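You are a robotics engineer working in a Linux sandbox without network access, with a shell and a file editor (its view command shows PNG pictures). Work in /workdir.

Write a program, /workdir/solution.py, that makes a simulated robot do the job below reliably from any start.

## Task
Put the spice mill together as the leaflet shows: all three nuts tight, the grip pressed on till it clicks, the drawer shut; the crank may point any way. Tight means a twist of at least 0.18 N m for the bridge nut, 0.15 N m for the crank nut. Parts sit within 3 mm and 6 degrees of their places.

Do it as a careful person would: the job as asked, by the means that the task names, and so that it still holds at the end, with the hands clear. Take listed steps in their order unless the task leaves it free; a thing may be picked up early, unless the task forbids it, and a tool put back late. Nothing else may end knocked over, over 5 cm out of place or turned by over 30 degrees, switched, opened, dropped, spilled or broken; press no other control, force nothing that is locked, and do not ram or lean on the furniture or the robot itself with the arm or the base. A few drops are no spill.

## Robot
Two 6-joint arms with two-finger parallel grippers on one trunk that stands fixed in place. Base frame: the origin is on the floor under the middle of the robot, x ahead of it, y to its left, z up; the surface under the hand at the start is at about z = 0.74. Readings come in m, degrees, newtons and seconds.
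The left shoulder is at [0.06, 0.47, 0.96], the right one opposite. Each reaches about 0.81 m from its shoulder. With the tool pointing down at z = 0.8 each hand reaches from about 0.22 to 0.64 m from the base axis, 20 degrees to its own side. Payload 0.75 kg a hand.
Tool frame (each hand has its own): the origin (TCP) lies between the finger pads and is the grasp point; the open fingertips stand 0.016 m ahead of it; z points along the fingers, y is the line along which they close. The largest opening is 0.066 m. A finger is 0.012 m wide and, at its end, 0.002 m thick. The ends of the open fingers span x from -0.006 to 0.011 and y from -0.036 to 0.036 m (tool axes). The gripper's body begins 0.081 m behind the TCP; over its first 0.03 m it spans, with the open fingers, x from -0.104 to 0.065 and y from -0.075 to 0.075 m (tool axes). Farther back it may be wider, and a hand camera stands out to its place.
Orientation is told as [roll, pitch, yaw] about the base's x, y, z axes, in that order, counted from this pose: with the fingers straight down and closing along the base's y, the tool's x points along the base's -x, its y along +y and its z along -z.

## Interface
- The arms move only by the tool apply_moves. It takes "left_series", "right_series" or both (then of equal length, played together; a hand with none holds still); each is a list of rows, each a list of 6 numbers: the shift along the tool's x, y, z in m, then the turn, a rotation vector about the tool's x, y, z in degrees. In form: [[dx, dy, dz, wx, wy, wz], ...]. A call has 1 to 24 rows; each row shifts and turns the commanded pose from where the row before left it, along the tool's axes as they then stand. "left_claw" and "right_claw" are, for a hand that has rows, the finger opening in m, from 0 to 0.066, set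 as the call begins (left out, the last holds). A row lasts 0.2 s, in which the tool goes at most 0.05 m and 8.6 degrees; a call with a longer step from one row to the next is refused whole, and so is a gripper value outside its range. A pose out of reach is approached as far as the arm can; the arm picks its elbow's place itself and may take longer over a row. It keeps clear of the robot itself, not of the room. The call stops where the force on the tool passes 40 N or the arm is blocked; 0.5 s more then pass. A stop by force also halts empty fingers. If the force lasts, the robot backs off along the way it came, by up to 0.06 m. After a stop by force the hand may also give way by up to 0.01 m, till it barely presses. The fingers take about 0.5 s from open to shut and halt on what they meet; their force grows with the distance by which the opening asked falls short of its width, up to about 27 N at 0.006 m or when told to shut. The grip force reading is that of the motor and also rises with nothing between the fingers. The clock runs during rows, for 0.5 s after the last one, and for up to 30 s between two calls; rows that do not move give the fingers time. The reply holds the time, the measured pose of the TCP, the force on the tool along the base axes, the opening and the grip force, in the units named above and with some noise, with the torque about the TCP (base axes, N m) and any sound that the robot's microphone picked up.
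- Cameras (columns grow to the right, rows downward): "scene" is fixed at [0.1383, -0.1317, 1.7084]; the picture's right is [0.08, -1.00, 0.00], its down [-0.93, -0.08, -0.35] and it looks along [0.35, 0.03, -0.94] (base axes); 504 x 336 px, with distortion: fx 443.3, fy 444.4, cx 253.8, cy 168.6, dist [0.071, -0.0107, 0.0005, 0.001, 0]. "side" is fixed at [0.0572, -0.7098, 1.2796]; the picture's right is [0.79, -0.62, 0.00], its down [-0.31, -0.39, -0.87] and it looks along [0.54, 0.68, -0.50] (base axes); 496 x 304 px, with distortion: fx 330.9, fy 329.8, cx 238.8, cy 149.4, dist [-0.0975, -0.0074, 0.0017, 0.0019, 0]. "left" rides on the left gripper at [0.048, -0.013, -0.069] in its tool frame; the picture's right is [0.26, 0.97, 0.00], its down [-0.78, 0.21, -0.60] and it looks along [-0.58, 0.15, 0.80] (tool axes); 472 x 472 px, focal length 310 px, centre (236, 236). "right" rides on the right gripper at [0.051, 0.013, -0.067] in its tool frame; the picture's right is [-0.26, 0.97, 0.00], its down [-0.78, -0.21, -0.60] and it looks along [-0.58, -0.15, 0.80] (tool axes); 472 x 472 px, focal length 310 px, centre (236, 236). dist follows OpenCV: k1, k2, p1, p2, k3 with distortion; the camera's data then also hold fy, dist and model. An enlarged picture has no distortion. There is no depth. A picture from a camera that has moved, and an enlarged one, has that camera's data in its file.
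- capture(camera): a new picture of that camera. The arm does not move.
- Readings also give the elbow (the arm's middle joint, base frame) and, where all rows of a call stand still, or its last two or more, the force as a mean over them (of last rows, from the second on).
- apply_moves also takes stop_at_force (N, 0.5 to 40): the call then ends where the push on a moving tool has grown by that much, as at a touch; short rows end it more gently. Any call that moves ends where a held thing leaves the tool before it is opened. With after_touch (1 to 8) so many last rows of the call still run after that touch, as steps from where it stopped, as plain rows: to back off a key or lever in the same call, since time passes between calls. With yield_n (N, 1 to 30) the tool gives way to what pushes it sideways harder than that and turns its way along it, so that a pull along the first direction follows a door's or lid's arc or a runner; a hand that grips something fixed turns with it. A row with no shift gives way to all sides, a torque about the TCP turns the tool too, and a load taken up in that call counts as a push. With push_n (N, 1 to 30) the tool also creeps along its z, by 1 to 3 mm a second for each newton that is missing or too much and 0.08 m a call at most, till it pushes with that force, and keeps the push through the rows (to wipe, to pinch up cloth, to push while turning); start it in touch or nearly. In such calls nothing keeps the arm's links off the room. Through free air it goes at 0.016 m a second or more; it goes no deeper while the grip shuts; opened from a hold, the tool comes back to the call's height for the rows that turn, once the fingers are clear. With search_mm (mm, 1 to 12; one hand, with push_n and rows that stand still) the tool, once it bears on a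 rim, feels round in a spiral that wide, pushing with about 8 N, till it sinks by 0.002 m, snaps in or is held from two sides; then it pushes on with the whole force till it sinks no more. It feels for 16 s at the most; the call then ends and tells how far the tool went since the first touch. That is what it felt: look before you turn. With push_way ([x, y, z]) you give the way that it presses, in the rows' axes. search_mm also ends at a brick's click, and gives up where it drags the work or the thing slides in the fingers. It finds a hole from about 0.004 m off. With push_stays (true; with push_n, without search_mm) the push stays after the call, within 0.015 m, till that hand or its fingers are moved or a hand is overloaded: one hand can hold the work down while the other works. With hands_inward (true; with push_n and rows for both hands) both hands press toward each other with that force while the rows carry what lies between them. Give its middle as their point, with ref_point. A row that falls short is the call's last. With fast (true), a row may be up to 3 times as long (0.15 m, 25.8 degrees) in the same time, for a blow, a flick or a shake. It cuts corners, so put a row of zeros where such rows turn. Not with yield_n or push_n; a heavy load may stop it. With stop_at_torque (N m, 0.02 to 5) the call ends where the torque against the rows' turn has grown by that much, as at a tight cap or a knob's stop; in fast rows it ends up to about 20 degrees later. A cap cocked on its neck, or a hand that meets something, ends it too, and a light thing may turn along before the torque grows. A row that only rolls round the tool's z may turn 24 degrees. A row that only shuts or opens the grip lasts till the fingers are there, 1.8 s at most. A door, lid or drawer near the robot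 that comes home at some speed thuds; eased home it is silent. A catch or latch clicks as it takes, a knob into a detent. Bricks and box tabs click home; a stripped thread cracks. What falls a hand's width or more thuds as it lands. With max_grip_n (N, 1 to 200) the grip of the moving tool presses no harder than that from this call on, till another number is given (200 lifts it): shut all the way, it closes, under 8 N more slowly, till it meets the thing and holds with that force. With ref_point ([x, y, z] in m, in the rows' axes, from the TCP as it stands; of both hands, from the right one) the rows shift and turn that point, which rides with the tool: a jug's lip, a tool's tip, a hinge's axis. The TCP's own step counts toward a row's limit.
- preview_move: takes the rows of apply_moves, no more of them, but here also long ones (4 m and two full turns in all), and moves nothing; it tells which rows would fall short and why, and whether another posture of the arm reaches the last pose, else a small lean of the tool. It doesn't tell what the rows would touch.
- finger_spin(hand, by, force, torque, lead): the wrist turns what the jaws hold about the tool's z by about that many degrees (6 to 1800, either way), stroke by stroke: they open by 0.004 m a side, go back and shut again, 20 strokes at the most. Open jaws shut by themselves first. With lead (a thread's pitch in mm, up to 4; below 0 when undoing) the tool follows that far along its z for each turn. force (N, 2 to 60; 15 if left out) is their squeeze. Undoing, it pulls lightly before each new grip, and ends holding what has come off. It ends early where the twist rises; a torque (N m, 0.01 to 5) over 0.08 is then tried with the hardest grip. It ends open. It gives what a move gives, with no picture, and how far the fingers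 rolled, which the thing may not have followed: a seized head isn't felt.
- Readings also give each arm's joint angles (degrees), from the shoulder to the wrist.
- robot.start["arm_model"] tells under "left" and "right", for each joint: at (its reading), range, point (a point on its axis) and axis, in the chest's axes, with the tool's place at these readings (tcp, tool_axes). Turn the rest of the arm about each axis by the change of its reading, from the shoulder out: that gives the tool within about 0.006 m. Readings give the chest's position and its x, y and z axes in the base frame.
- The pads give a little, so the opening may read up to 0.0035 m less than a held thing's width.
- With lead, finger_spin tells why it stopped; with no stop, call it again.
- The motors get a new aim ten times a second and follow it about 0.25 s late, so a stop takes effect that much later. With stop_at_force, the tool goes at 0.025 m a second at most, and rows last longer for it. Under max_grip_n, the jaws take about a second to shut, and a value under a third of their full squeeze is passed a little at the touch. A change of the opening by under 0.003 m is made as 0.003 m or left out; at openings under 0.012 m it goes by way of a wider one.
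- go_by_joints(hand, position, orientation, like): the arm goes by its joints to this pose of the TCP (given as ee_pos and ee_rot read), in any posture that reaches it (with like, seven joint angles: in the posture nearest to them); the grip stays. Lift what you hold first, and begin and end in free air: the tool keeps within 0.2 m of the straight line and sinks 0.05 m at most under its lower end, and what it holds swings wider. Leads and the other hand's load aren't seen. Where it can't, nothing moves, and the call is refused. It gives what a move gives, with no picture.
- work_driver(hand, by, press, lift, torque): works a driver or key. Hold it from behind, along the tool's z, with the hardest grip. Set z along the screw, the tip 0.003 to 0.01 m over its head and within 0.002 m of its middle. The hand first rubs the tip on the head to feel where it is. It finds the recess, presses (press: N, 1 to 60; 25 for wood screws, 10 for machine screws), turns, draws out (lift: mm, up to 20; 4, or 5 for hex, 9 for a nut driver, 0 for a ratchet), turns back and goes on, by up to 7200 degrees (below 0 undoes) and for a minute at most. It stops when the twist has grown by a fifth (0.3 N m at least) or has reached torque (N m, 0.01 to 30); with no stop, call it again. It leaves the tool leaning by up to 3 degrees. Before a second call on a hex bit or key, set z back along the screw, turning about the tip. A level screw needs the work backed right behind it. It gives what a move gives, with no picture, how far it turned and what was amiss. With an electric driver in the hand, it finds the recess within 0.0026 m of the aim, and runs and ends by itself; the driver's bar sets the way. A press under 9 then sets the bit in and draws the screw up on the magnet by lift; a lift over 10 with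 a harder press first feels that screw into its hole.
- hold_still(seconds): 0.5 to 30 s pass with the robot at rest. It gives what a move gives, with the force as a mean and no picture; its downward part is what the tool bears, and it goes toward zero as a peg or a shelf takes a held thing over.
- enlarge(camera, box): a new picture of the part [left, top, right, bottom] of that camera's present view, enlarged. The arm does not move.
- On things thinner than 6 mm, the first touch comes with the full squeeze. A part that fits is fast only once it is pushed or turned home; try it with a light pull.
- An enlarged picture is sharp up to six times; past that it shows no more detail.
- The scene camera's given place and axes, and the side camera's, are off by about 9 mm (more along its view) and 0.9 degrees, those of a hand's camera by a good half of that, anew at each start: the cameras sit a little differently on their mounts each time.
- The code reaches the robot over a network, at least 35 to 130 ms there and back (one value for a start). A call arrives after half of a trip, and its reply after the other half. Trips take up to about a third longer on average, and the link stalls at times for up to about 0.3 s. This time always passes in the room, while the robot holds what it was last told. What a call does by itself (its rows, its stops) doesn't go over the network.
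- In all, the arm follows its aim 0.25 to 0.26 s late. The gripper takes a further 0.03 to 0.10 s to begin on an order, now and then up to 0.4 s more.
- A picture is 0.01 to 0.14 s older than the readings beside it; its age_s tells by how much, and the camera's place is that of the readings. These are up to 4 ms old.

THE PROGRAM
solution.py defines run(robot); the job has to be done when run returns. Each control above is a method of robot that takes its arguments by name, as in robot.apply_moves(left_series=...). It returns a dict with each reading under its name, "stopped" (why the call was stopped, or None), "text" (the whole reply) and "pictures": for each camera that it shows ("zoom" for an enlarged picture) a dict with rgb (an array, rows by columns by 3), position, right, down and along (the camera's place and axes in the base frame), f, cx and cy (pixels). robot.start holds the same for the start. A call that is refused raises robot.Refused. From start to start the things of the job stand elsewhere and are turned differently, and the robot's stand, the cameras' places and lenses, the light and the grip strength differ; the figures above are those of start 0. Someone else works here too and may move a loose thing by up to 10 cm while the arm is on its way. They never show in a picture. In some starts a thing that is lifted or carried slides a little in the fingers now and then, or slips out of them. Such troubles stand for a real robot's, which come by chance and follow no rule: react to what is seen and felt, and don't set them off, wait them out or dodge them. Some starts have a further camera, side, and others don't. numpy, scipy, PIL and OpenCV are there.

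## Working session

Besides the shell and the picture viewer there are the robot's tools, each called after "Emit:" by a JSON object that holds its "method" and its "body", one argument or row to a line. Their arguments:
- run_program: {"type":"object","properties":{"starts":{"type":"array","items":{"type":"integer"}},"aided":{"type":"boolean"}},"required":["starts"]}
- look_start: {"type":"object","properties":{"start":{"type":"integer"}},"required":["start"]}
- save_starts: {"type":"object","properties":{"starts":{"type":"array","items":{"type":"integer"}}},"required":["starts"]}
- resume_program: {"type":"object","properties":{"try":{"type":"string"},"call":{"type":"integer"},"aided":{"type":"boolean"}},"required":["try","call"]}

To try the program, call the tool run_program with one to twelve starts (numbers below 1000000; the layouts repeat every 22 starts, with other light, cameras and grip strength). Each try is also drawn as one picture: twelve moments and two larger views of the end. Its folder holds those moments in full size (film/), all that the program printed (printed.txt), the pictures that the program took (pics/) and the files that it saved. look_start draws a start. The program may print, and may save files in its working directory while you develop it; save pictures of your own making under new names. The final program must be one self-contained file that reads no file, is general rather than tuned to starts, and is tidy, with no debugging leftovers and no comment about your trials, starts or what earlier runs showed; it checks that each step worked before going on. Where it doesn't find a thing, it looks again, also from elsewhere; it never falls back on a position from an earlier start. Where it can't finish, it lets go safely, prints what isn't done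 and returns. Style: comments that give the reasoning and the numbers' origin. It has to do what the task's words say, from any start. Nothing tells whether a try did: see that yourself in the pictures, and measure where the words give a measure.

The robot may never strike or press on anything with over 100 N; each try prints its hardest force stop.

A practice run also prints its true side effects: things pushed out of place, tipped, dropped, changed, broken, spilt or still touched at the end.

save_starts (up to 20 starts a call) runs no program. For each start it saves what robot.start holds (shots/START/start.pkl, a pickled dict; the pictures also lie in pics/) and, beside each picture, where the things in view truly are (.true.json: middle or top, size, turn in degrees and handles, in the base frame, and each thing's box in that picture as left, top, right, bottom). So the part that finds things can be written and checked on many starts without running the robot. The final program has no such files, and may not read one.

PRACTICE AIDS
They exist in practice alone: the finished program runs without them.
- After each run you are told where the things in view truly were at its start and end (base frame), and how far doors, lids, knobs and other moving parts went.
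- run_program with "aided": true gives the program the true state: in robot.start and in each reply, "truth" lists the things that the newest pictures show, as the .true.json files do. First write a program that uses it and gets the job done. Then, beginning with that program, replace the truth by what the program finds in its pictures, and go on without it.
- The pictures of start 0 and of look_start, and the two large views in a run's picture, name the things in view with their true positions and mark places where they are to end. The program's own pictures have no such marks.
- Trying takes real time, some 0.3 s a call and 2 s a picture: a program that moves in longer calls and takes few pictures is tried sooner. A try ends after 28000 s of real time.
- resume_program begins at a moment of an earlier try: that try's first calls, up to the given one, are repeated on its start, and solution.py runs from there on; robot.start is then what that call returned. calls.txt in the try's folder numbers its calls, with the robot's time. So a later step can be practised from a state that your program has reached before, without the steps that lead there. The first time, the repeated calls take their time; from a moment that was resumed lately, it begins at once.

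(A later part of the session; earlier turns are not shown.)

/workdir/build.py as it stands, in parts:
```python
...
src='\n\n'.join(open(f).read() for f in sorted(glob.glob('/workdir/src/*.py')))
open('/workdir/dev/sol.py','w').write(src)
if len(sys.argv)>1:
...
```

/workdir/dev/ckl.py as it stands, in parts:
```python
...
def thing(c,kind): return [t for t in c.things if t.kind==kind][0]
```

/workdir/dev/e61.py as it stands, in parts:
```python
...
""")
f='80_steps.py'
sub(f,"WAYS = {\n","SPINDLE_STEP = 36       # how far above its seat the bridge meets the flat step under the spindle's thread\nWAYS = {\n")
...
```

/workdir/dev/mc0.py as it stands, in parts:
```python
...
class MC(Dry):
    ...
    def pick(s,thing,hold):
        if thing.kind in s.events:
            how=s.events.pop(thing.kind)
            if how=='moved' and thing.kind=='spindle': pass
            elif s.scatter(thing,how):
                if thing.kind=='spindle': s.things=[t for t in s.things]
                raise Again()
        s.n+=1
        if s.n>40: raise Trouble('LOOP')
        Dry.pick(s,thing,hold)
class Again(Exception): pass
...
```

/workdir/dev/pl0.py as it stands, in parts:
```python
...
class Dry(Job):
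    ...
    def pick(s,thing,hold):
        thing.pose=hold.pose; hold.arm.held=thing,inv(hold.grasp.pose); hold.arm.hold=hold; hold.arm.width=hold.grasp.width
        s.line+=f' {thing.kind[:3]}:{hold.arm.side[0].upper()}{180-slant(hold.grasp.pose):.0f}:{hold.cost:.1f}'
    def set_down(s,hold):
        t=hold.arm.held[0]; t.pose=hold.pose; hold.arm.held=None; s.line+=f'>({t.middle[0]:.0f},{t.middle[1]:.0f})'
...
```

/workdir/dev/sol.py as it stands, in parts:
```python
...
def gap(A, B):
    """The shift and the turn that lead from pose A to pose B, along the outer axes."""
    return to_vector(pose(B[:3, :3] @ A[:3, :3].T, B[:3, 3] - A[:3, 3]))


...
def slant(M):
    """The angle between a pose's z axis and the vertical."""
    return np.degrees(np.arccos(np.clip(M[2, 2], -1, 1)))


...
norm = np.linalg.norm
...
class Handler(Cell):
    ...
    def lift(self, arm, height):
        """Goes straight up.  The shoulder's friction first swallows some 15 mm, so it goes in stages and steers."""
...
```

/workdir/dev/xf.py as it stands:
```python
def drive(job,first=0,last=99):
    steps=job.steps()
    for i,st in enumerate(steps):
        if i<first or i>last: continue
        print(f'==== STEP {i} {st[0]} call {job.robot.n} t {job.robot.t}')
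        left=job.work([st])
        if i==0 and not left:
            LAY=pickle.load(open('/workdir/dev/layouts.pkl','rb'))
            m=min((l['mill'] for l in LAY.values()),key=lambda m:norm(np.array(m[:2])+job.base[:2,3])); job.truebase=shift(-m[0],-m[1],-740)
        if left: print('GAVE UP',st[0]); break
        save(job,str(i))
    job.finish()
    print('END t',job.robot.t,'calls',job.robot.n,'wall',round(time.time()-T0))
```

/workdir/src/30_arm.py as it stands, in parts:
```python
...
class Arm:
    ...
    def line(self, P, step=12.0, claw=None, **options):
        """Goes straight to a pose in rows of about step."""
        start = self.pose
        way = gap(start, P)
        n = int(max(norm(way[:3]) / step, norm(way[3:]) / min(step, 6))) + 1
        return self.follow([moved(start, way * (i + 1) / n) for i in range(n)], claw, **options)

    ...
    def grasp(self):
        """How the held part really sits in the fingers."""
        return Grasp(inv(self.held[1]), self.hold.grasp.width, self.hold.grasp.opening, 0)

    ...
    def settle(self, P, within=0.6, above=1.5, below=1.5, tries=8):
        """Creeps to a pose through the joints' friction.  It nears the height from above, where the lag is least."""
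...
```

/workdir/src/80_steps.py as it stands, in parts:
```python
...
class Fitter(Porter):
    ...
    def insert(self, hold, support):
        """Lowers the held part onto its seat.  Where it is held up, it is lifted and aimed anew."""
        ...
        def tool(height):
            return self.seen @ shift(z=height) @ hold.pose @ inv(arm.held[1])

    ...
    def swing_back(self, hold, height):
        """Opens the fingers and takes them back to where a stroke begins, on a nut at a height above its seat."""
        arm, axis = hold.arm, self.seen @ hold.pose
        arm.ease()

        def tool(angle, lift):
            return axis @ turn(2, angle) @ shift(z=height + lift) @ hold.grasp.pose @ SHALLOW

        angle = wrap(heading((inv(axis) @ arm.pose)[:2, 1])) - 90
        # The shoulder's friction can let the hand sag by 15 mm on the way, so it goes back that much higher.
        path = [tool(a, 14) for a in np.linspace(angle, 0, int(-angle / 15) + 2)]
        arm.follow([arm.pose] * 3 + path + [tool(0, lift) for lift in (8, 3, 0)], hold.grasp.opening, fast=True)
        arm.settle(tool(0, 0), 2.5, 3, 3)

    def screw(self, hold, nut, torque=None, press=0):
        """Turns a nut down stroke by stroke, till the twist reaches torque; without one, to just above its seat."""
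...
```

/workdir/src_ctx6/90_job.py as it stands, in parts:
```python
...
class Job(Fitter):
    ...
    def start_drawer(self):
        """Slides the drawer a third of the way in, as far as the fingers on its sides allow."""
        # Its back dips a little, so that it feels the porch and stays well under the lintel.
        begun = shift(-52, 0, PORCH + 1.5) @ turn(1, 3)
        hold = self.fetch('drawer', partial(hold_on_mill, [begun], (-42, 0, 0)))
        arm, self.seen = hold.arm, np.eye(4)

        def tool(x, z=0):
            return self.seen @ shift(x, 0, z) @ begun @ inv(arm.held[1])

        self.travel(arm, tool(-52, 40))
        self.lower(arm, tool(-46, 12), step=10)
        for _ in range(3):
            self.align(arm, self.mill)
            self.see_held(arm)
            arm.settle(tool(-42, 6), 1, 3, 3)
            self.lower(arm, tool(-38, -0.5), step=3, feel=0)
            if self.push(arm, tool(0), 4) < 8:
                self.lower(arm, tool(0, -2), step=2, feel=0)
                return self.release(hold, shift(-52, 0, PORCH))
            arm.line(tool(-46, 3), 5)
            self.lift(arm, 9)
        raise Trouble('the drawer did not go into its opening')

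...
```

```bash
cd /workdir && echo "## 93 ring"; sed -n '/==== STEP 4/,/==== STEP 5/p' runs/052_start93/printed.txt | grep -v "  sink\|wiggle" | cut -c1-140 | head -60; echo "## 93 944"; awk '$1>=938 && $1<=948' runs/052_start93/moves.txt | cut -c1-230
```

```text
## 93 ring
==== STEP 4 put the ring burr on call 315 t 390.1
PLAN ring left 0.6 1.1 [-4.5   0.   28.79] 30 [  0.   0.  67.   0.   0. -70.]
   see 320 ring 0.52 n401 d [ 1.48  0.57  0.4   0.35 -0.06 -0.  ]
   see 322 ring 0.55 n490 d [-0.07  0.05  1.44  1.02  0.04  0.  ]
before [ 0.16  0.63  0.24 -0.08 -0.2   0.03]
width 41.099999999999994 [ 0.07  0.63  0.14 -0.08 -0.2   0.03]
   see 332 ring 0.55 n478 d [ 0.98 -1.36  0.21 -0.72 -0.63 -0.29]
   see 332 ring 0.55 n478 d [ 0.98 -1.36  0.21 -0.72 -0.64 -0.27]
   see 349 mill 0.79 n334 d [0.13 0.56 0.68 0.28 0.15 0.06]
   see 350 ring 0.52 n438 d [-0.07  0.17  0.05 -0.05 -0.03 -0.26]
   see 350 ring 0.52 n438 d [-0.07  0.17  0.05 -0.05 -0.04 -0.32]
  LEFT ring 16 -2.8 [-0.63  2.32 -2.8   0.36  0.63  0.06]
   see 357 ring 0.25 n330 d [ 0.42 -1.22  1.11 -2.24  0.06 -0.12]
   see 357 ring 0.58 n334 d [ 1.52 -3.07 -0.44 -7.96 -3.97  0.6 ]
  FOLLOWED [ 0.14 -0.84 -3.43 -7.69 -3.31  0.59]
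   see 362 mill 0.83 n237 d [0.15 0.89 0.58 0.34 0.03 0.14]
   see 363 ring 0.23 n448 d [ 0.48 -1.58  0.82 -1.43  0.72  0.34]
   see 363 ring 0.61 n465 d [ 1.07 -2.97  0.93 -8.28 -3.46 -0.6 ]
Trying to put the ring burr on: the ring did not go into its place.
   see 375 ring 0.53 n499 d [ 0.32 -0.33 -1.23  0.15  0.49  1.04]
   see 375 ring 0.53 n500 d [ 0.33 -0.33 -1.23  0.15  0.49  1.04]
PLAN ring left 0.3 1.1 [-4.5   0.   28.79] 30 [  0.   0.  67.   0.   0. -70.]
   see 384 ring 0.48 n418 d [-0.35 -0.19 -1.15 -0.01 -0.51  0.  ]
   see 386 ring 0.46 n469 d [ 0.24  0.33 -0.52 -0.05 -0.51 -0.  ]
before [ 0.79  0.03  0.73  0.02 -0.05  0.13]
width 40.800000000000004 [ 2.5  -1.17  1.12 -0.28 -0.33  0.28]
   see 401 ring 0.51 n463 d [ 1.11 -0.47  1.38 -0.01  0.11  0.61]
   see 401 ring 0.51 n463 d [ 1.11 -0.47  1.38 -0.01  0.11  0.53]
   see 416 mill 0.80 n301 d [0.12 0.41 0.66 0.19 0.11 0.15]
   see 417 ring 0.53 n424 d [-0.07  0.11 -0.01  0.01  0.04  0.09]
   see 417 ring 0.53 n424 d [-0.07  0.11 -0.01  0.01  0.03  0.13]
  LEFT ring 16 1.2 [1.26 0.29 1.19 0.15 0.1  0.02]
   see 422 ring 0.52 n340 d [ 0.02 -0.07 -0.06 -0.66 -0.3   0.9 ]
   see 422 ring 0.52 n340 d [ 0.02 -0.07 -0.06 -0.66 -0.3   0.92]
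  FOLLOWED [ 0.69  0.28  1.42 -0.64 -0.26  0.93]
   see 425 mill 0.84 n401 d [-0.32  0.45  0.52  0.25  0.14  0.03]
   see 425 ring 0.85 n91 d [ 0.29  0.22  0.24 -0.07 -0.14  0.  ]
  SEATED ring 0.85 91 [ 0.29  0.22  0.24 -0.07 -0.14  0.  ]
CHECKPOINT 4 call 426 t 533.0 wall 420
==== STEP 5 put the hopper on call 426 t 533.0
## 93 944
938 1374.2 apply r 24 [ 0.8 -0.5 -0.7 -0.   0.   0. ] {'stop_at_force': 18} -> [0.5308, 0.0324, 0.9129] [-7.0, -41.9, 97.1] F [-5.3, -1.3, 5.8] T [-0.02, -0.09, -0.04] w 0.0231 33.2 
939 1376.5 apply r 8 [-5.3  1.3 -1.8 22.4  1.5 22. ] {} -> [0.5311, 0.036, 0.9172] [-8.4, -43.8, 66.3] F [-0.2, 3.5, 9.8] T [0.02, 0.21, 0.03] w 0.0231 33.0 
940 1377.5 apply r 2 [-6.  -1.2 -6.3  0.1  0.   0. ] {} -> [0.5305, 0.0351, 0.9173] [-8.5, -43.2, 66.3] F [-1.1, 1.9, 5.4] T [0.26, -0.04, -0.01] w 0.0231 33.6 
941 1378.2 apply r 1 [-3.  -0.6 -3.2  0.   0.   0. ] {} -> [0.53, 0.0346, 0.9175] [-8.5, -42.8, 66.4] F [1.2, 5.0, 2.1] T [0.21, -0.15, 0.0] w 0.0231 32.9 
942 1380.8 apply r 9 [  4.3  -3.5  -2.8 -19.1  -1.8 -19.1] {'fast': True, 'right_claw': 0.042} -> [0.5437, 0.0129, 0.9232] [-7.1, -41.0, 90.7] F [-3.5, -4.3, 3.0] T [-0.09, 0.12, 0.08] w 0.0422 0.4 
943 1383.6 apply r 11 [-9.1 14.2 12.3 -1.2 -1.  -1.2] {'stop_at_force': 15} -> [0.5446, 0.0139, 0.9229] [-8.0, -41.7, 92.1] F [-8.1, -11.9, 7.5] T [0.05, 0.12, 0.22] w 0.0426 1.3 
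944 1384.5 apply r 8 [  1.   24.9 -12.2  51.3   3.7  51.2] {'fast': True, 'stop_at_torque': 0.22, 'right_claw': 0.0} -> [0.5412, 0.0105, 0.9204] [-6.5, -41.6, 92.1] F [3.0, 0.5, 0.5] T [0.05, -0.01, -0.03] w 0.0198 0.0 {'stopped':
945 1386.9 apply r 8 [-11.5  11.6  13.6   0.3  -0.4  -0.2] {'fast': True, 'right_claw': 0.042} -> [0.5205, 0.0353, 0.9233] [-7.5, -41.6, 94.2] F [1.2, 0.9, 0.6] T [0.0, -0.04, -0.01] w 0.0418 0.1 
946 1388.8 apply r 7 [ 8.4 -9.8 -0.2  0.8 -0.2  1.3] {'stop_at_force': 15} -> [0.5304, 0.03, 0.9197] [-7.3, -42.3, 92.6] F [0.7, 1.2, 0.5] T [-0.08, 0.04, 0.05] w 0.0418 0.1 
948 1391.5 apply r 8 [-7.5  2.9  0.1 52.   2.9 50.9] {'fast': np.True_, 'stop_at_torque': 0.22, 'right_claw': 0.0} -> [0.5286, 0.0366, 0.9321] [-7.7, -47.9, 20.5] F [-3.7, -4.5, 5.4] T [0.24, 0.05, 0.04] w 0.0233 33.1 
```

```bash
cd /workdir && python - <<'E'
import sys
sys.path.insert(0,'/workdir/dev'); from ed import *
sub('80_steps.py','''        arm.settle(tool(0, 0), 2.5, 3, 3)

''','''        for _ in range(3):
            arm.settle(tool(0, 0), 2.5, 3, 3)
            if norm(gap(arm.pose, tool(0, 0))[:2]) < 6:
                break
            # An arm that was strained springs aside as it lets go, and a finger may then come down beside the nut.
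            self.lift(arm, 18)
            arm.line(tool(0, 18), 6)

''')
s=open('/workdir/dev/pl0.py').read()
s=s.replace("""s.line+=f' {thing.kind[:3]}:{hold.arm.side[0].upper()}{180-slant(hold.grasp.pose):.0f}:{hold.cost:.1f}'
""","""s.line+=f' {thing.kind[:3]}:{hold.arm.side[0].upper()}{180-slant(hold.grasp.pose):.0f}:{hold.cost:.1f}'; return 1
""")
open('/workdir/dev/pl0.py','w').write(s)
s=open('/workdir/dev/mc0.py').read(); open('/workdir/dev/mc0.py','w').write(s.replace("        Dry.pick(s,thing,hold)","        return Dry.pick(s,thing,hold)"))
E
echo "## 101"; sed -n '/==== STEP 3/,/==== STEP 4/p' runs/052_start101/printed.txt | grep -v "wiggle" | cut -c1-120 | tail -n +8 | head -48; echo "## 103"; sed -n '/==== STEP 10/,/==== STEP 11/p' runs/052_start103/printed.txt | grep -v "  sink\|wiggle" | cut -c1-140 | head -60
```

```text
## 101
   see 245 spindle 0.79 n173 d [-2.19 -0.6   0.91  0.01 -0.34 -0.25]
    sink [-1.09 -1.23  8.35  0.34  0.18 -0.39] 0 [-2.8  4.   0.5]
    sink [ 1.75 -0.74  1.74 -0.09 -0.19  0.1 ] 0 [-1.9  1.5 -0.3]
    sink [ 0.44  0.35 -2.13  0.21  0.36  0.16] 0 [-1.3  1.9 -0.5]
   see 253 mill 0.73 n289 d [-0.92  0.54  0.56  0.    0.07  0.21]
   see 254 spindle 0.79 n166 d [-1.17  0.8   0.74  0.33  0.3   0.02]
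   see 254 spindle 0.78 n167 d [-1.2   0.82  0.76  0.35  0.32  0.01]
    sink [2.34 1.44 3.38 0.15 0.04 0.52] 3.2 [ 0.   0.2 -2. ]
    sink [2.43 1.53 3.07 0.15 0.04 0.61] 5.9 [ 0.8 -0.3 -0.7]
    sink [ 2.22  2.04 -0.44  0.3   0.18  0.61] 0 [-0.8  1.5 -0.1]
    sink [-0.98  0.68  5.04  0.12  0.09 -0.06] 0 [ 1.7 -3.8  0. ]
    sink [-0.78  0.88  4.63 -0.06  0.13 -0.02] 2.6 [ 0.  -0.9  0.6]
    sink [-0.98  0.89  3.33  0.23  0.12 -0.08] 0 [-1.1  0.4 -0.4]
    sink [-1.    0.89  0.11  0.34  0.16  0.01] 0 [-1.2  1.5  1.2]
  LEFT spindle 11 0.1 [-1.    0.89  0.11  0.34  0.16  0.01]
   see 268 spindle 0.82 n118 d [ 0.3  -0.56  0.13 -0.64 -0.19 -0.06]
   see 268 spindle 0.81 n118 d [ 0.38 -0.61  0.06 -0.7  -0.28 -0.04]
  FOLLOWED [ 0.19  0.21  0.43 -0.33 -0.1  -0.07]
   see 271 mill 0.84 n347 d [-0.56  0.09  0.43 -0.1   0.02  0.06]
   see 271 spindle 0.57 n62 d [-1.99 -2.85  0.46  0.89 -0.79 -0.  ]
  SEATED spindle 0.57 62 [-1.99 -2.85  0.45  0.89 -0.79 -0.  ]
Trying to stand the spindle in the body: the spindle sits askew.
PLAN spindle right 0.2 0.0 [-3.08  0.   58.46] 20 [ 0.   0.  59.5  0.   0.  30. ]
   see 279 spindle 0.79 n115 d [ 1.55  2.74  1.47 -0.04  0.14 -0.  ]
   see 281 spindle 0.83 n137 d [-0.07  0.18  1.18 -0.14  0.18  0.  ]
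before [ 0.1  -0.07  0.44  0.   -0.05 -0.09]
width 9.0 [ 0.02  0.21  0.24 -0.09  0.01  0.2 ]
   see 293 spindle 0.71 n162 d [ 0.58  1.11  0.88  0.04 -0.11  0.02]
   see 293 spindle 0.77 n163 d [ 1.3   1.9  -1.05  0.93 -0.88 -0.12]
    sink [ 1.77  0.72 31.79  0.53 -0.77 -0.25] 0 [1.1 1.7 0. ]
    sink [-0.34 -0.1  26.64  0.2  -0.39 -0.17] 0 [ 0.5 -0.6 -0.7]
    sink [-0.79  0.87 16.75 -0.03  0.19  0.28] 0 [-0.2  0.3 -0.2]
    sink [-0.67  1.32  7.45  0.03  0.11  0.32] 0 [-0.2 -0.1 -0.1]
    sink [-0.43  0.88 -0.51 -0.14  0.23 -0.08] 0 [ 0.1  0.  -0.3]
   see 301 mill 0.84 n295 d [-0.62  0.12  0.37 -0.01 -0.09  0.05]
   see 302 spindle 0.78 n164 d [-0.08  0.07  0.11  0.12  0.01  0.13]
   see 302 spindle 0.79 n164 d [-0.08  0.07  0.11  0.12  0.    0.12]
    sink [-0.24 -0.78 -2.28 -0.06  0.07  0.08] 0 [0.5 0.5 0. ]
    sink [ 0.9   1.47  9.78  0.31 -0.18  0.06] 2.8 [1.1 0.6 0.4]
    sink [ 0.9   1.27  9.38  0.23 -0.23  0.13] 5.4 [-0.8 -0.4  3. ]
    sink [ 1.39  1.18  9.67  0.33 -0.4   0.14] 8.7 [-0.8 -0.9  3.7]
    sink [ 1.4   1.27  9.57  0.28 -0.31  0.13] 11.6 [-2.9 -2.3  7.2]
  LEFT spindle 11 9.6 [ 1.4   1.27  9.57  0.28 -0.31  0.13]
   see 319 mill 0.83 n296 d [-0.56 -0.04  0.32  0.01 -0.08  0.08]
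   see 320 spindle 0.76 n164 d [ 1.02  1.1   0.72  1.06 -0.61  0.07]
   see 320 spindle 0.83 n161 d [ 1.47  1.24 -0.08  1.32 -1.45  0.17]
    sink [-0.28 -0.68 12.77  0.74 -0.99  0.16] 11.7 [-2.7 -1.8 -0.5]
    sink [-0.46 -0.7  12.59  0.59 -0.74  0.15] 14.5 [-2.6 -2.3 -0.7]
## 103
==== STEP 10 put the crank on call 1029 t 1416.7
  TEAMS [(105, inf), (120, np.float64(4.7)), (135, np.float64(5.0)), (150, np.float64(5.0)), (165, np.float64(5.3)), (180, np.float64(6.3)),
PLAN crank left 0.6 0.8 [ 6.36 -0.   16.86] 45 [  0.   0. 144.   0.   0. 135.]
   see 1035 crank 0.90 n234 d [-0.15 -0.91  1.   -0.29 -0.06 -0.02]
   see 1037 crank 0.83 n246 d [-0.02 -0.02  0.9  -0.12 -0.05  0.08]
before [-0.88 -0.41 -0.7  -0.06  0.18  0.03]
width 20.299999999999997 [ 0.8  -1.17 -0.89  0.1   0.06  0.43]
   see 1057 crank 0.79 n261 d [ 2.21  0.47  0.99 -1.01 -0.63  1.38]
   see 1057 crank 0.78 n261 d [ 2.23  0.47  0.99 -1.01 -0.63  1.4 ]
   see 1063 mill 1.00 n3 d [ 0.78  0.52  0.02 -0.01  0.01  0.04]
   see 1063 spindle 0.73 n14 d [ 0.05  0.05 -0.02 -0.12  0.07 -0.  ]
   see 1064 crank 0.77 n263 d [-0.01  0.09 -0.07 -0.32  0.22  0.07]
   see 1064 crank 0.77 n262 d [-0.01  0.09 -0.07 -0.33  0.23  0.07]
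  LEFT crank 19.5 0.9 [-0.19 -0.76  0.94  0.06  0.34 -0.3 ]
   see 1078 crank 0.33 n260 d [-1.71  0.86  0.26  1.06 -0.46  0.94]
   see 1078 crank 0.54 n219 d [  0.72  -1.38   2.46 -13.77 -11.14   0.68]
  FOLLOWED [  1.33  -2.28   3.29 -13.53 -10.93   0.4 ]
   see 1082 mill 1.00 n1 d [ 0.71  0.45  0.   -0.01  0.01  0.03]
   see 1082 spindle 0.48 n30 d [-0.01 -0.03 -0.02 -0.23  0.16  0.  ]
   see 1083 crank 0.55 n235 d [-0.61  0.81 -0.45  1.8   1.17  0.42]
   see 1083 crank 0.53 n238 d [-0.74  0.96 -0.51  2.36  1.72  0.51]
Trying to put the crank on: the crank did not go into its place.
  TEAMS [(105, inf), (120, np.float64(4.7)), (135, np.float64(5.0)), (150, np.float64(5.0)), (165, np.float64(5.3)), (180, np.float64(6.3)),
   see 1090 crank 0.45 n249 d [ 0.62  1.53  0.6   1.81 -0.61  0.98]
   see 1090 crank 0.57 n231 d [  2.06   3.7    5.71 -14.72   5.74   2.93]
inspect crank 0.91 [-237.29  -12.4     0.      0.      0.     57.32]
PLAN crank left 0.8 0.8 [ 6.36 -0.   16.86] 45 [  0.   0. 144.   0.   0. 135.]
   see 1103 crank 0.88 n226 d [ 0.98  0.32  1.01 -0.47  0.02 -0.12]
   see 1105 crank 0.84 n273 d [ 0.2  -0.34  1.31 -0.59 -0.18 -0.05]
before [-0.01 -0.72 -0.21  0.08  0.13  0.09]
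width 20.6 [ 1.12 -1.9  -0.02 -0.25  0.01  0.37]
   see 1116 crank 0.48 n263 d [ 1.65  0.35  1.03 -0.08  0.68  1.15]
   see 1116 crank 0.54 n263 d [ 2.06  0.17  2.49 -4.84  2.98  1.08]
   ! 1118 {'left hand out of reach, approached as far as the arm can': 'row 9 (row 9: the arm is stretched; short by 0.003 m and 0.0 degrees
   see 1123 mill 0.93 n15 d [ 1.09 -0.09  0.73 -0.05  0.06  0.11]
   see 1123 spindle 0.76 n14 d [ 0.11  0.13 -0.   -0.16  0.13 -0.  ]
   see 1124 crank 0.53 n265 d [-0.01 -0.05  0.15 -0.08  0.34  0.1 ]
   see 1124 crank 0.53 n263 d [-0.03  0.05  0.09  0.17  0.5   0.21]
  LEFT crank 19.5 2.3 [-0.44 -1.4   2.31  1.02  1.65  0.03]
   see 1133 crank 0.65 n254 d [-0.58  0.89 -1.36  0.44  0.21  1.32]
   see 1133 crank 0.60 n251 d [-0.42  0.5  -0.02 -1.51 -1.66  0.99]
  FOLLOWED [-0.62 -0.08  0.86  1.61  1.83  1.3 ]
   see 1137 mill 0.89 n38 d [ 0.18  0.56  0.66  0.02  0.03 -0.1 ]
   see 1137 crank 0.93 n137 d [-0.19  0.12  2.48  0.11  0.3   3.23]
  SEATED crank 0.93 137 [-0.19  0.12  2.48  0.11  0.3   3.23]
CHECKPOINT 10 call 1138 t 1574.0 wall 1301
==== STEP 11 tighten the crank nut call 1138 t 1574.0
```

```bash
cd /workdir && ls && ls src dev | head -100 && wc -l src/*.py && cat build.py
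```

```text
build.py
dev
m2.py
mont.py
pics
runs
shots
show.sh
solution.py
src
src_041
src_043
src_048
src_049
src_051
src_ctx6
start0
dev:
__pycache__
a1.py
a2.py
ask0.py
ask1.py
ba0.py
ba1.py
ba2.py
cache0.py
cal0.py
cams.pkl
cap0.py
ckl.py
col0.py
col1.py
cu0.py
det0.py
det1.py
dr0.py
e42.py
e43.py
e44.py
e45.py
e46.py
e60.py
e61.py
e62.py
e63.py
ed.py
eng.py
ey0.py
fing0.py
fing1.py
hooks.py
hy0.py
hy1.py
jt.py
kdata.pkl
kfit0.py
kfit1.py
kin.py
layouts.pkl
leaf.pkl
lf0.py
lf1.py
lf2.py
lf3.py
lib0.py
mat0.py
mat1.py
mc.py
mc0.py
millpos.py
od.py
off.py
parts0.py
pl0.py
pl1.py
pl2.py
pl3.py
pl4.py
pl5.py
pl6.py
plate.py
plate2.py
plotlay.py
plotlay2.py
pure_052.py
refit.py
rel.py
rf_cap.py
rf_crank.py
rf_drawer.py
rf_grip.py
rf_nut.py
rf_spindle.py
rk0.py
rk1.py
sep0.py
sh0.py
sol.py
t1.py
t2.py
tv.py
x1.py
x10.py
x11.py
x12.py
x13.py
x2.py
x3.py
x4.py
x5.py
x6.py
x60.py
x61.py
x62.py
x63.py
x64.py
    94 src/00_head.py
   139 src/10_shapes.py
   160 src/20_vision.py
   231 src/30_arm.py
   187 src/40_plan.py
   201 src/50_survey.py
   285 src/60_job.py
   276 src/70_handle.py
   254 src/75_clear.py
   323 src/80_steps.py
   315 src/90_job.py
  2465 total
#!/usr/bin/env python
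import sys,glob
src='\n\n'.join(open(f).read() for f in sorted(glob.glob('/workdir/src/*.py')))
open('/workdir/dev/sol.py','w').write(src)
if len(sys.argv)>1:
    src+='\n\n'+open('/workdir/dev/hooks.py').read()+'\n\n'+open('/workdir/dev/xf.py').read()
    if sys.argv[1]!='dev': src+='\n\n'+open(sys.argv[1]).read()
else:
    src='\n'.join(l for l in src.split('\n') if not l.endswith('# dbg'))
    compile(src,'solution.py','exec')
open('/workdir/solution.py','w').write(src)
```

```bash
cd /workdir && cp -r src src_052b && ./build.py dev/xa.py && python -c "import ast;ast.parse(open('solution.py').read())" && awk 'length>120' src/*.py | head; cat dev/xa.py; cat dev/hooks.py | head -80; cat dev/xf.py
```

```text
        print('CARRY', thing.kind, take.arm.side, round(take.cost, 1), round(leave.cost, 1), to_vector(take.grasp.pose), to_vector(leave.pose))  # dbg
            print('PLAN', thing.kind, *[f'{a.arm.side} {a.cost:.1f} {b.cost:.1f} {a.grasp.pose[:3, 3]} {180 - slant(a.grasp.pose):.0f} {to_vector(b.pose)}' for a, b in legs])  # dbg
                print('  HEIGHT', nut.kind, n, round(height, 2), round(found.score, 2), gap(seat, found.pose)[:3], stopped, round(angle), low)  # dbg
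def run(robot):
    robot=ROBOT[0]=Rec(robot); drive(Job(robot),0,12)
# ======== dev hooks ========
import pickle, os, sys, json, time
np.set_printoptions(precision=2,suppress=True,linewidth=200)
NAMES={'spice drawer':'drawer','burr spindle':'spindle','ring burr':'ring','copper hopper':'hopper','mill bridge':'bridge','mill crank':'crank','bridge nut':'nut','crank nut':'cap','crank grip':'grip','spindle block':'block'}
class Rec:
    """counts calls, keeps a log of the moves"""
    def __init__(s,robot,n=0): s.r=robot; s.start=robot.start; s.Refused=robot.Refused; s.n=n; s.t=0; s.log=open('moves.txt','w')
    def __getattr__(s,name):
        f=getattr(s.r,name)
        def g(**k):
            r=f(**k); s.n+=1; s.t=r.get('t',s.t); s.text=r.get('text','')
            if name not in('capture','enlarge'):
                for side in ('left','right'):
                    if side+'_series' in k or k.get('hand')==side or name=='hold_still':
                        rows=np.array(k.get(side+'_series',[[0]*6])); 
                        print(s.n,r['t'],name[:5],side[0],len(rows),(rows.sum(0)*[1e3,1e3,1e3,1,1,1]).round(1),{a:b for a,b in k.items() if 'series' not in a},'->',r[side+'_ee_pos'],r[side+'_ee_rot'],'F',r[side+'_ft_force'],'T',r[side+'_wrist_torque'],'w',r[side+'_gripper_width'],r[side+'_grasp_force'],extra(r),file=s.log,flush=True)
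                if extra(r): print('   !',s.n,str(extra(r))[:150])
            return r
        return g
def extra(r): return {k:v for k,v in r.items() if not k.startswith(('left_','right_','chest')) and k not in('t','text','pictures','truth') and v and 'allow' not in k and 'so far' not in k} or ''
ROBOT=[None]; NPIC=[0]
def dbg(view,items,tag):
    sc=2 if view.size.max()<600 else 1
    im=cv2.resize(view.rgb[:,:,::-1],None,fx=sc,fy=sc,interpolation=cv2.INTER_CUBIC)
    for shape,M,oth in items:
        P,n=view.outline(shape,M,oth,4)
        if len(P)==0: continue
        u=view.pixels(P); off,w=view.nearest_edges(u,n,2)
        for p,o,k in zip(u,off,w): cv2.circle(im,tuple(np.int32(((p+0.5)*sc-0.5)*8)),7,(0,255,0) if abs(o)<1 and k>0.3 else (255,0,255),-1,cv2.LINE_AA,3)
    cv2.imwrite(f'd{ROBOT[0].n:04d}_{tag}.jpg',im)
KIND={id(s):k for k,s in SHAPES.items()}
_locate=locate
def locate(view,shape,expected,sigma,frame=None,others=(),*a,**k):
    f=_locate(view,shape,expected,sigma,frame,others,*a,**k); tag=KIND.get(id(shape),'x')
    dbg(view,[(shape,f.pose,others)],tag)
    c=shift(*shape.middle) if tag=='mill' else np.eye(4)
    print(f'   see {ROBOT[0].n} {tag} {f.score:.2f} n{f.count} d',gap(expected@c,f.pose@c))
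    pickle.dump(dict(rgb=view.rgb,f=view.f,centre=view.centre,camera=view.camera,blockers=[(KIND.get(id(s),'finger%d'%(s is FINGER_MASKS[1])),M) for s,M in view.blockers],expected=expected,found=f.pose,sigma=sigma,frame=frame,others=[(KIND.get(id(s)),M) for s,M in others]),open(f'v{ROBOT[0].n:04d}_{tag}.pkl','wb'))
    return f
def snap(arm,tag,at=None,size=None):
    v=arm.look(at,size); cv2.imwrite(f's{ROBOT[0].n:04d}_{tag}.jpg',v.rgb[:,:,::-1]); return v
def scene_snap(cell,tag,at=(0,0,100),half=130,cam='scene'):
    lens=cell.robot.start['pictures'][cam] if cam in cell.robot.start['pictures'] else cell.lenses[cam]
    v=View(lens,cell.arms[0].base@camera_pose(lens)); u=v.pixels(np.array(at,float)); h=half*v.f/norm(v.camera[:3,3]-at)
    r=cell.robot.enlarge(camera=cam,box=[int(x) for x in (u[0]-h*1.3,u[1]-h,u[0]+h*1.3,u[1]+h)])
    cv2.imwrite(f's{ROBOT[0].n:04d}_{tag}.jpg',r['pictures']['zoom']['rgb'][:,:,::-1]); return r
def truth(cell,*kinds,near=1e9):
    r=cell.robot.capture(camera='scene'); t=r.get('truth') or []; t=t['things'] if isinstance(t,dict) else t
    for x in t:
        p=apply(cell.truebase,np.array(x['centre'])*1e3)
        if NAMES.get(x['name']) in kinds and norm(p[:2])<near: print('   TRUTH',x['name'],p,'yaw',x['yaw'],{k:v for k,v in x.items() if k not in('name','centre','size','yaw','box','foot_top_z') and v})
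class Pk(pickle.Pickler):
    def persistent_id(s,o):
        if isinstance(o,Rec): return 'robot'
        if isinstance(o,Shape): return KIND.get(id(o))
    def reducer_override(s,o):
        if isinstance(o,type) and globals().get(o.__name__) is o: return (str,('CLS:'+o.__name__,))
        return NotImplemented
def state(o,memo):
    if isinstance(o,Rec): return ('@robot',)
    if isinstance(o,Shape): return ('@shape',KIND.get(id(o)))
    if type(o).__name__ in globals() and hasattr(o,'__dict__'):
        if id(o) not in memo: memo[id(o)]=d={'@cls':type(o).__name__}; d.update({k:state(v,memo) for k,v in o.__dict__.items()})
        return memo[id(o)]
    if type(o) in(list,tuple): return type(o)(state(v,memo) for v in o)
    if type(o) is dict: return {k:state(v,memo) for k,v in o.items()}
    return o
def unstate(o,robot,memo):
    if type(o) is tuple and o and isinstance(o[0],str) and o[0]=='@robot': return robot
    if type(o) is tuple and o and isinstance(o[0],str) and o[0]=='@shape': return SHAPES.get(o[1])
    if type(o) is dict and '@cls' in o:
        if id(o) not in memo:
            c=globals()['Job' if o['@cls']=='Cell' and 'Job' in globals() else o['@cls']]; memo[id(o)]=x=c.__new__(c); x.__dict__.update({k:unstate(v,robot,memo) for k,v in o.items() if k!='@cls'})
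        return memo[id(o)]
    if type(o) in(list,tuple): return type(o)(unstate(v,robot,memo) for v in o)
    if type(o) is dict: return {k:unstate(v,robot,memo) for k,v in o.items()}
    return o
def save(cell,tag):
    cell.arms[0].take(cell.robot.hold_still(seconds=0.5))
    pickle.dump((cell.robot.n,state(cell,{}),cell.robot.start),open(f'ck_{tag}.pkl','wb')); print(f'CHECKPOINT {tag} call {cell.robot.n} t {cell.robot.t} wall {time.time()-T0:.0f}')
def drive(job,first=0,last=99):
    steps=job.steps()
    for i,st in enumerate(steps):
        if i<first or i>last: continue
        print(f'==== STEP {i} {st[0]} call {job.robot.n} t {job.robot.t}')
        left=job.work([st])
        if i==0 and not left:
            LAY=pickle.load(open('/workdir/dev/layouts.pkl','rb'))
            m=min((l['mill'] for l in LAY.values()),key=lambda m:norm(np.array(m[:2])+job.base[:2,3])); job.truebase=shift(-m[0],-m[1],-740)
        if left: print('GAVE UP',st[0]); break
        save(job,str(i))
    job.finish()
    print('END t',job.robot.t,'calls',job.robot.n,'wall',round(time.time()-T0))
```

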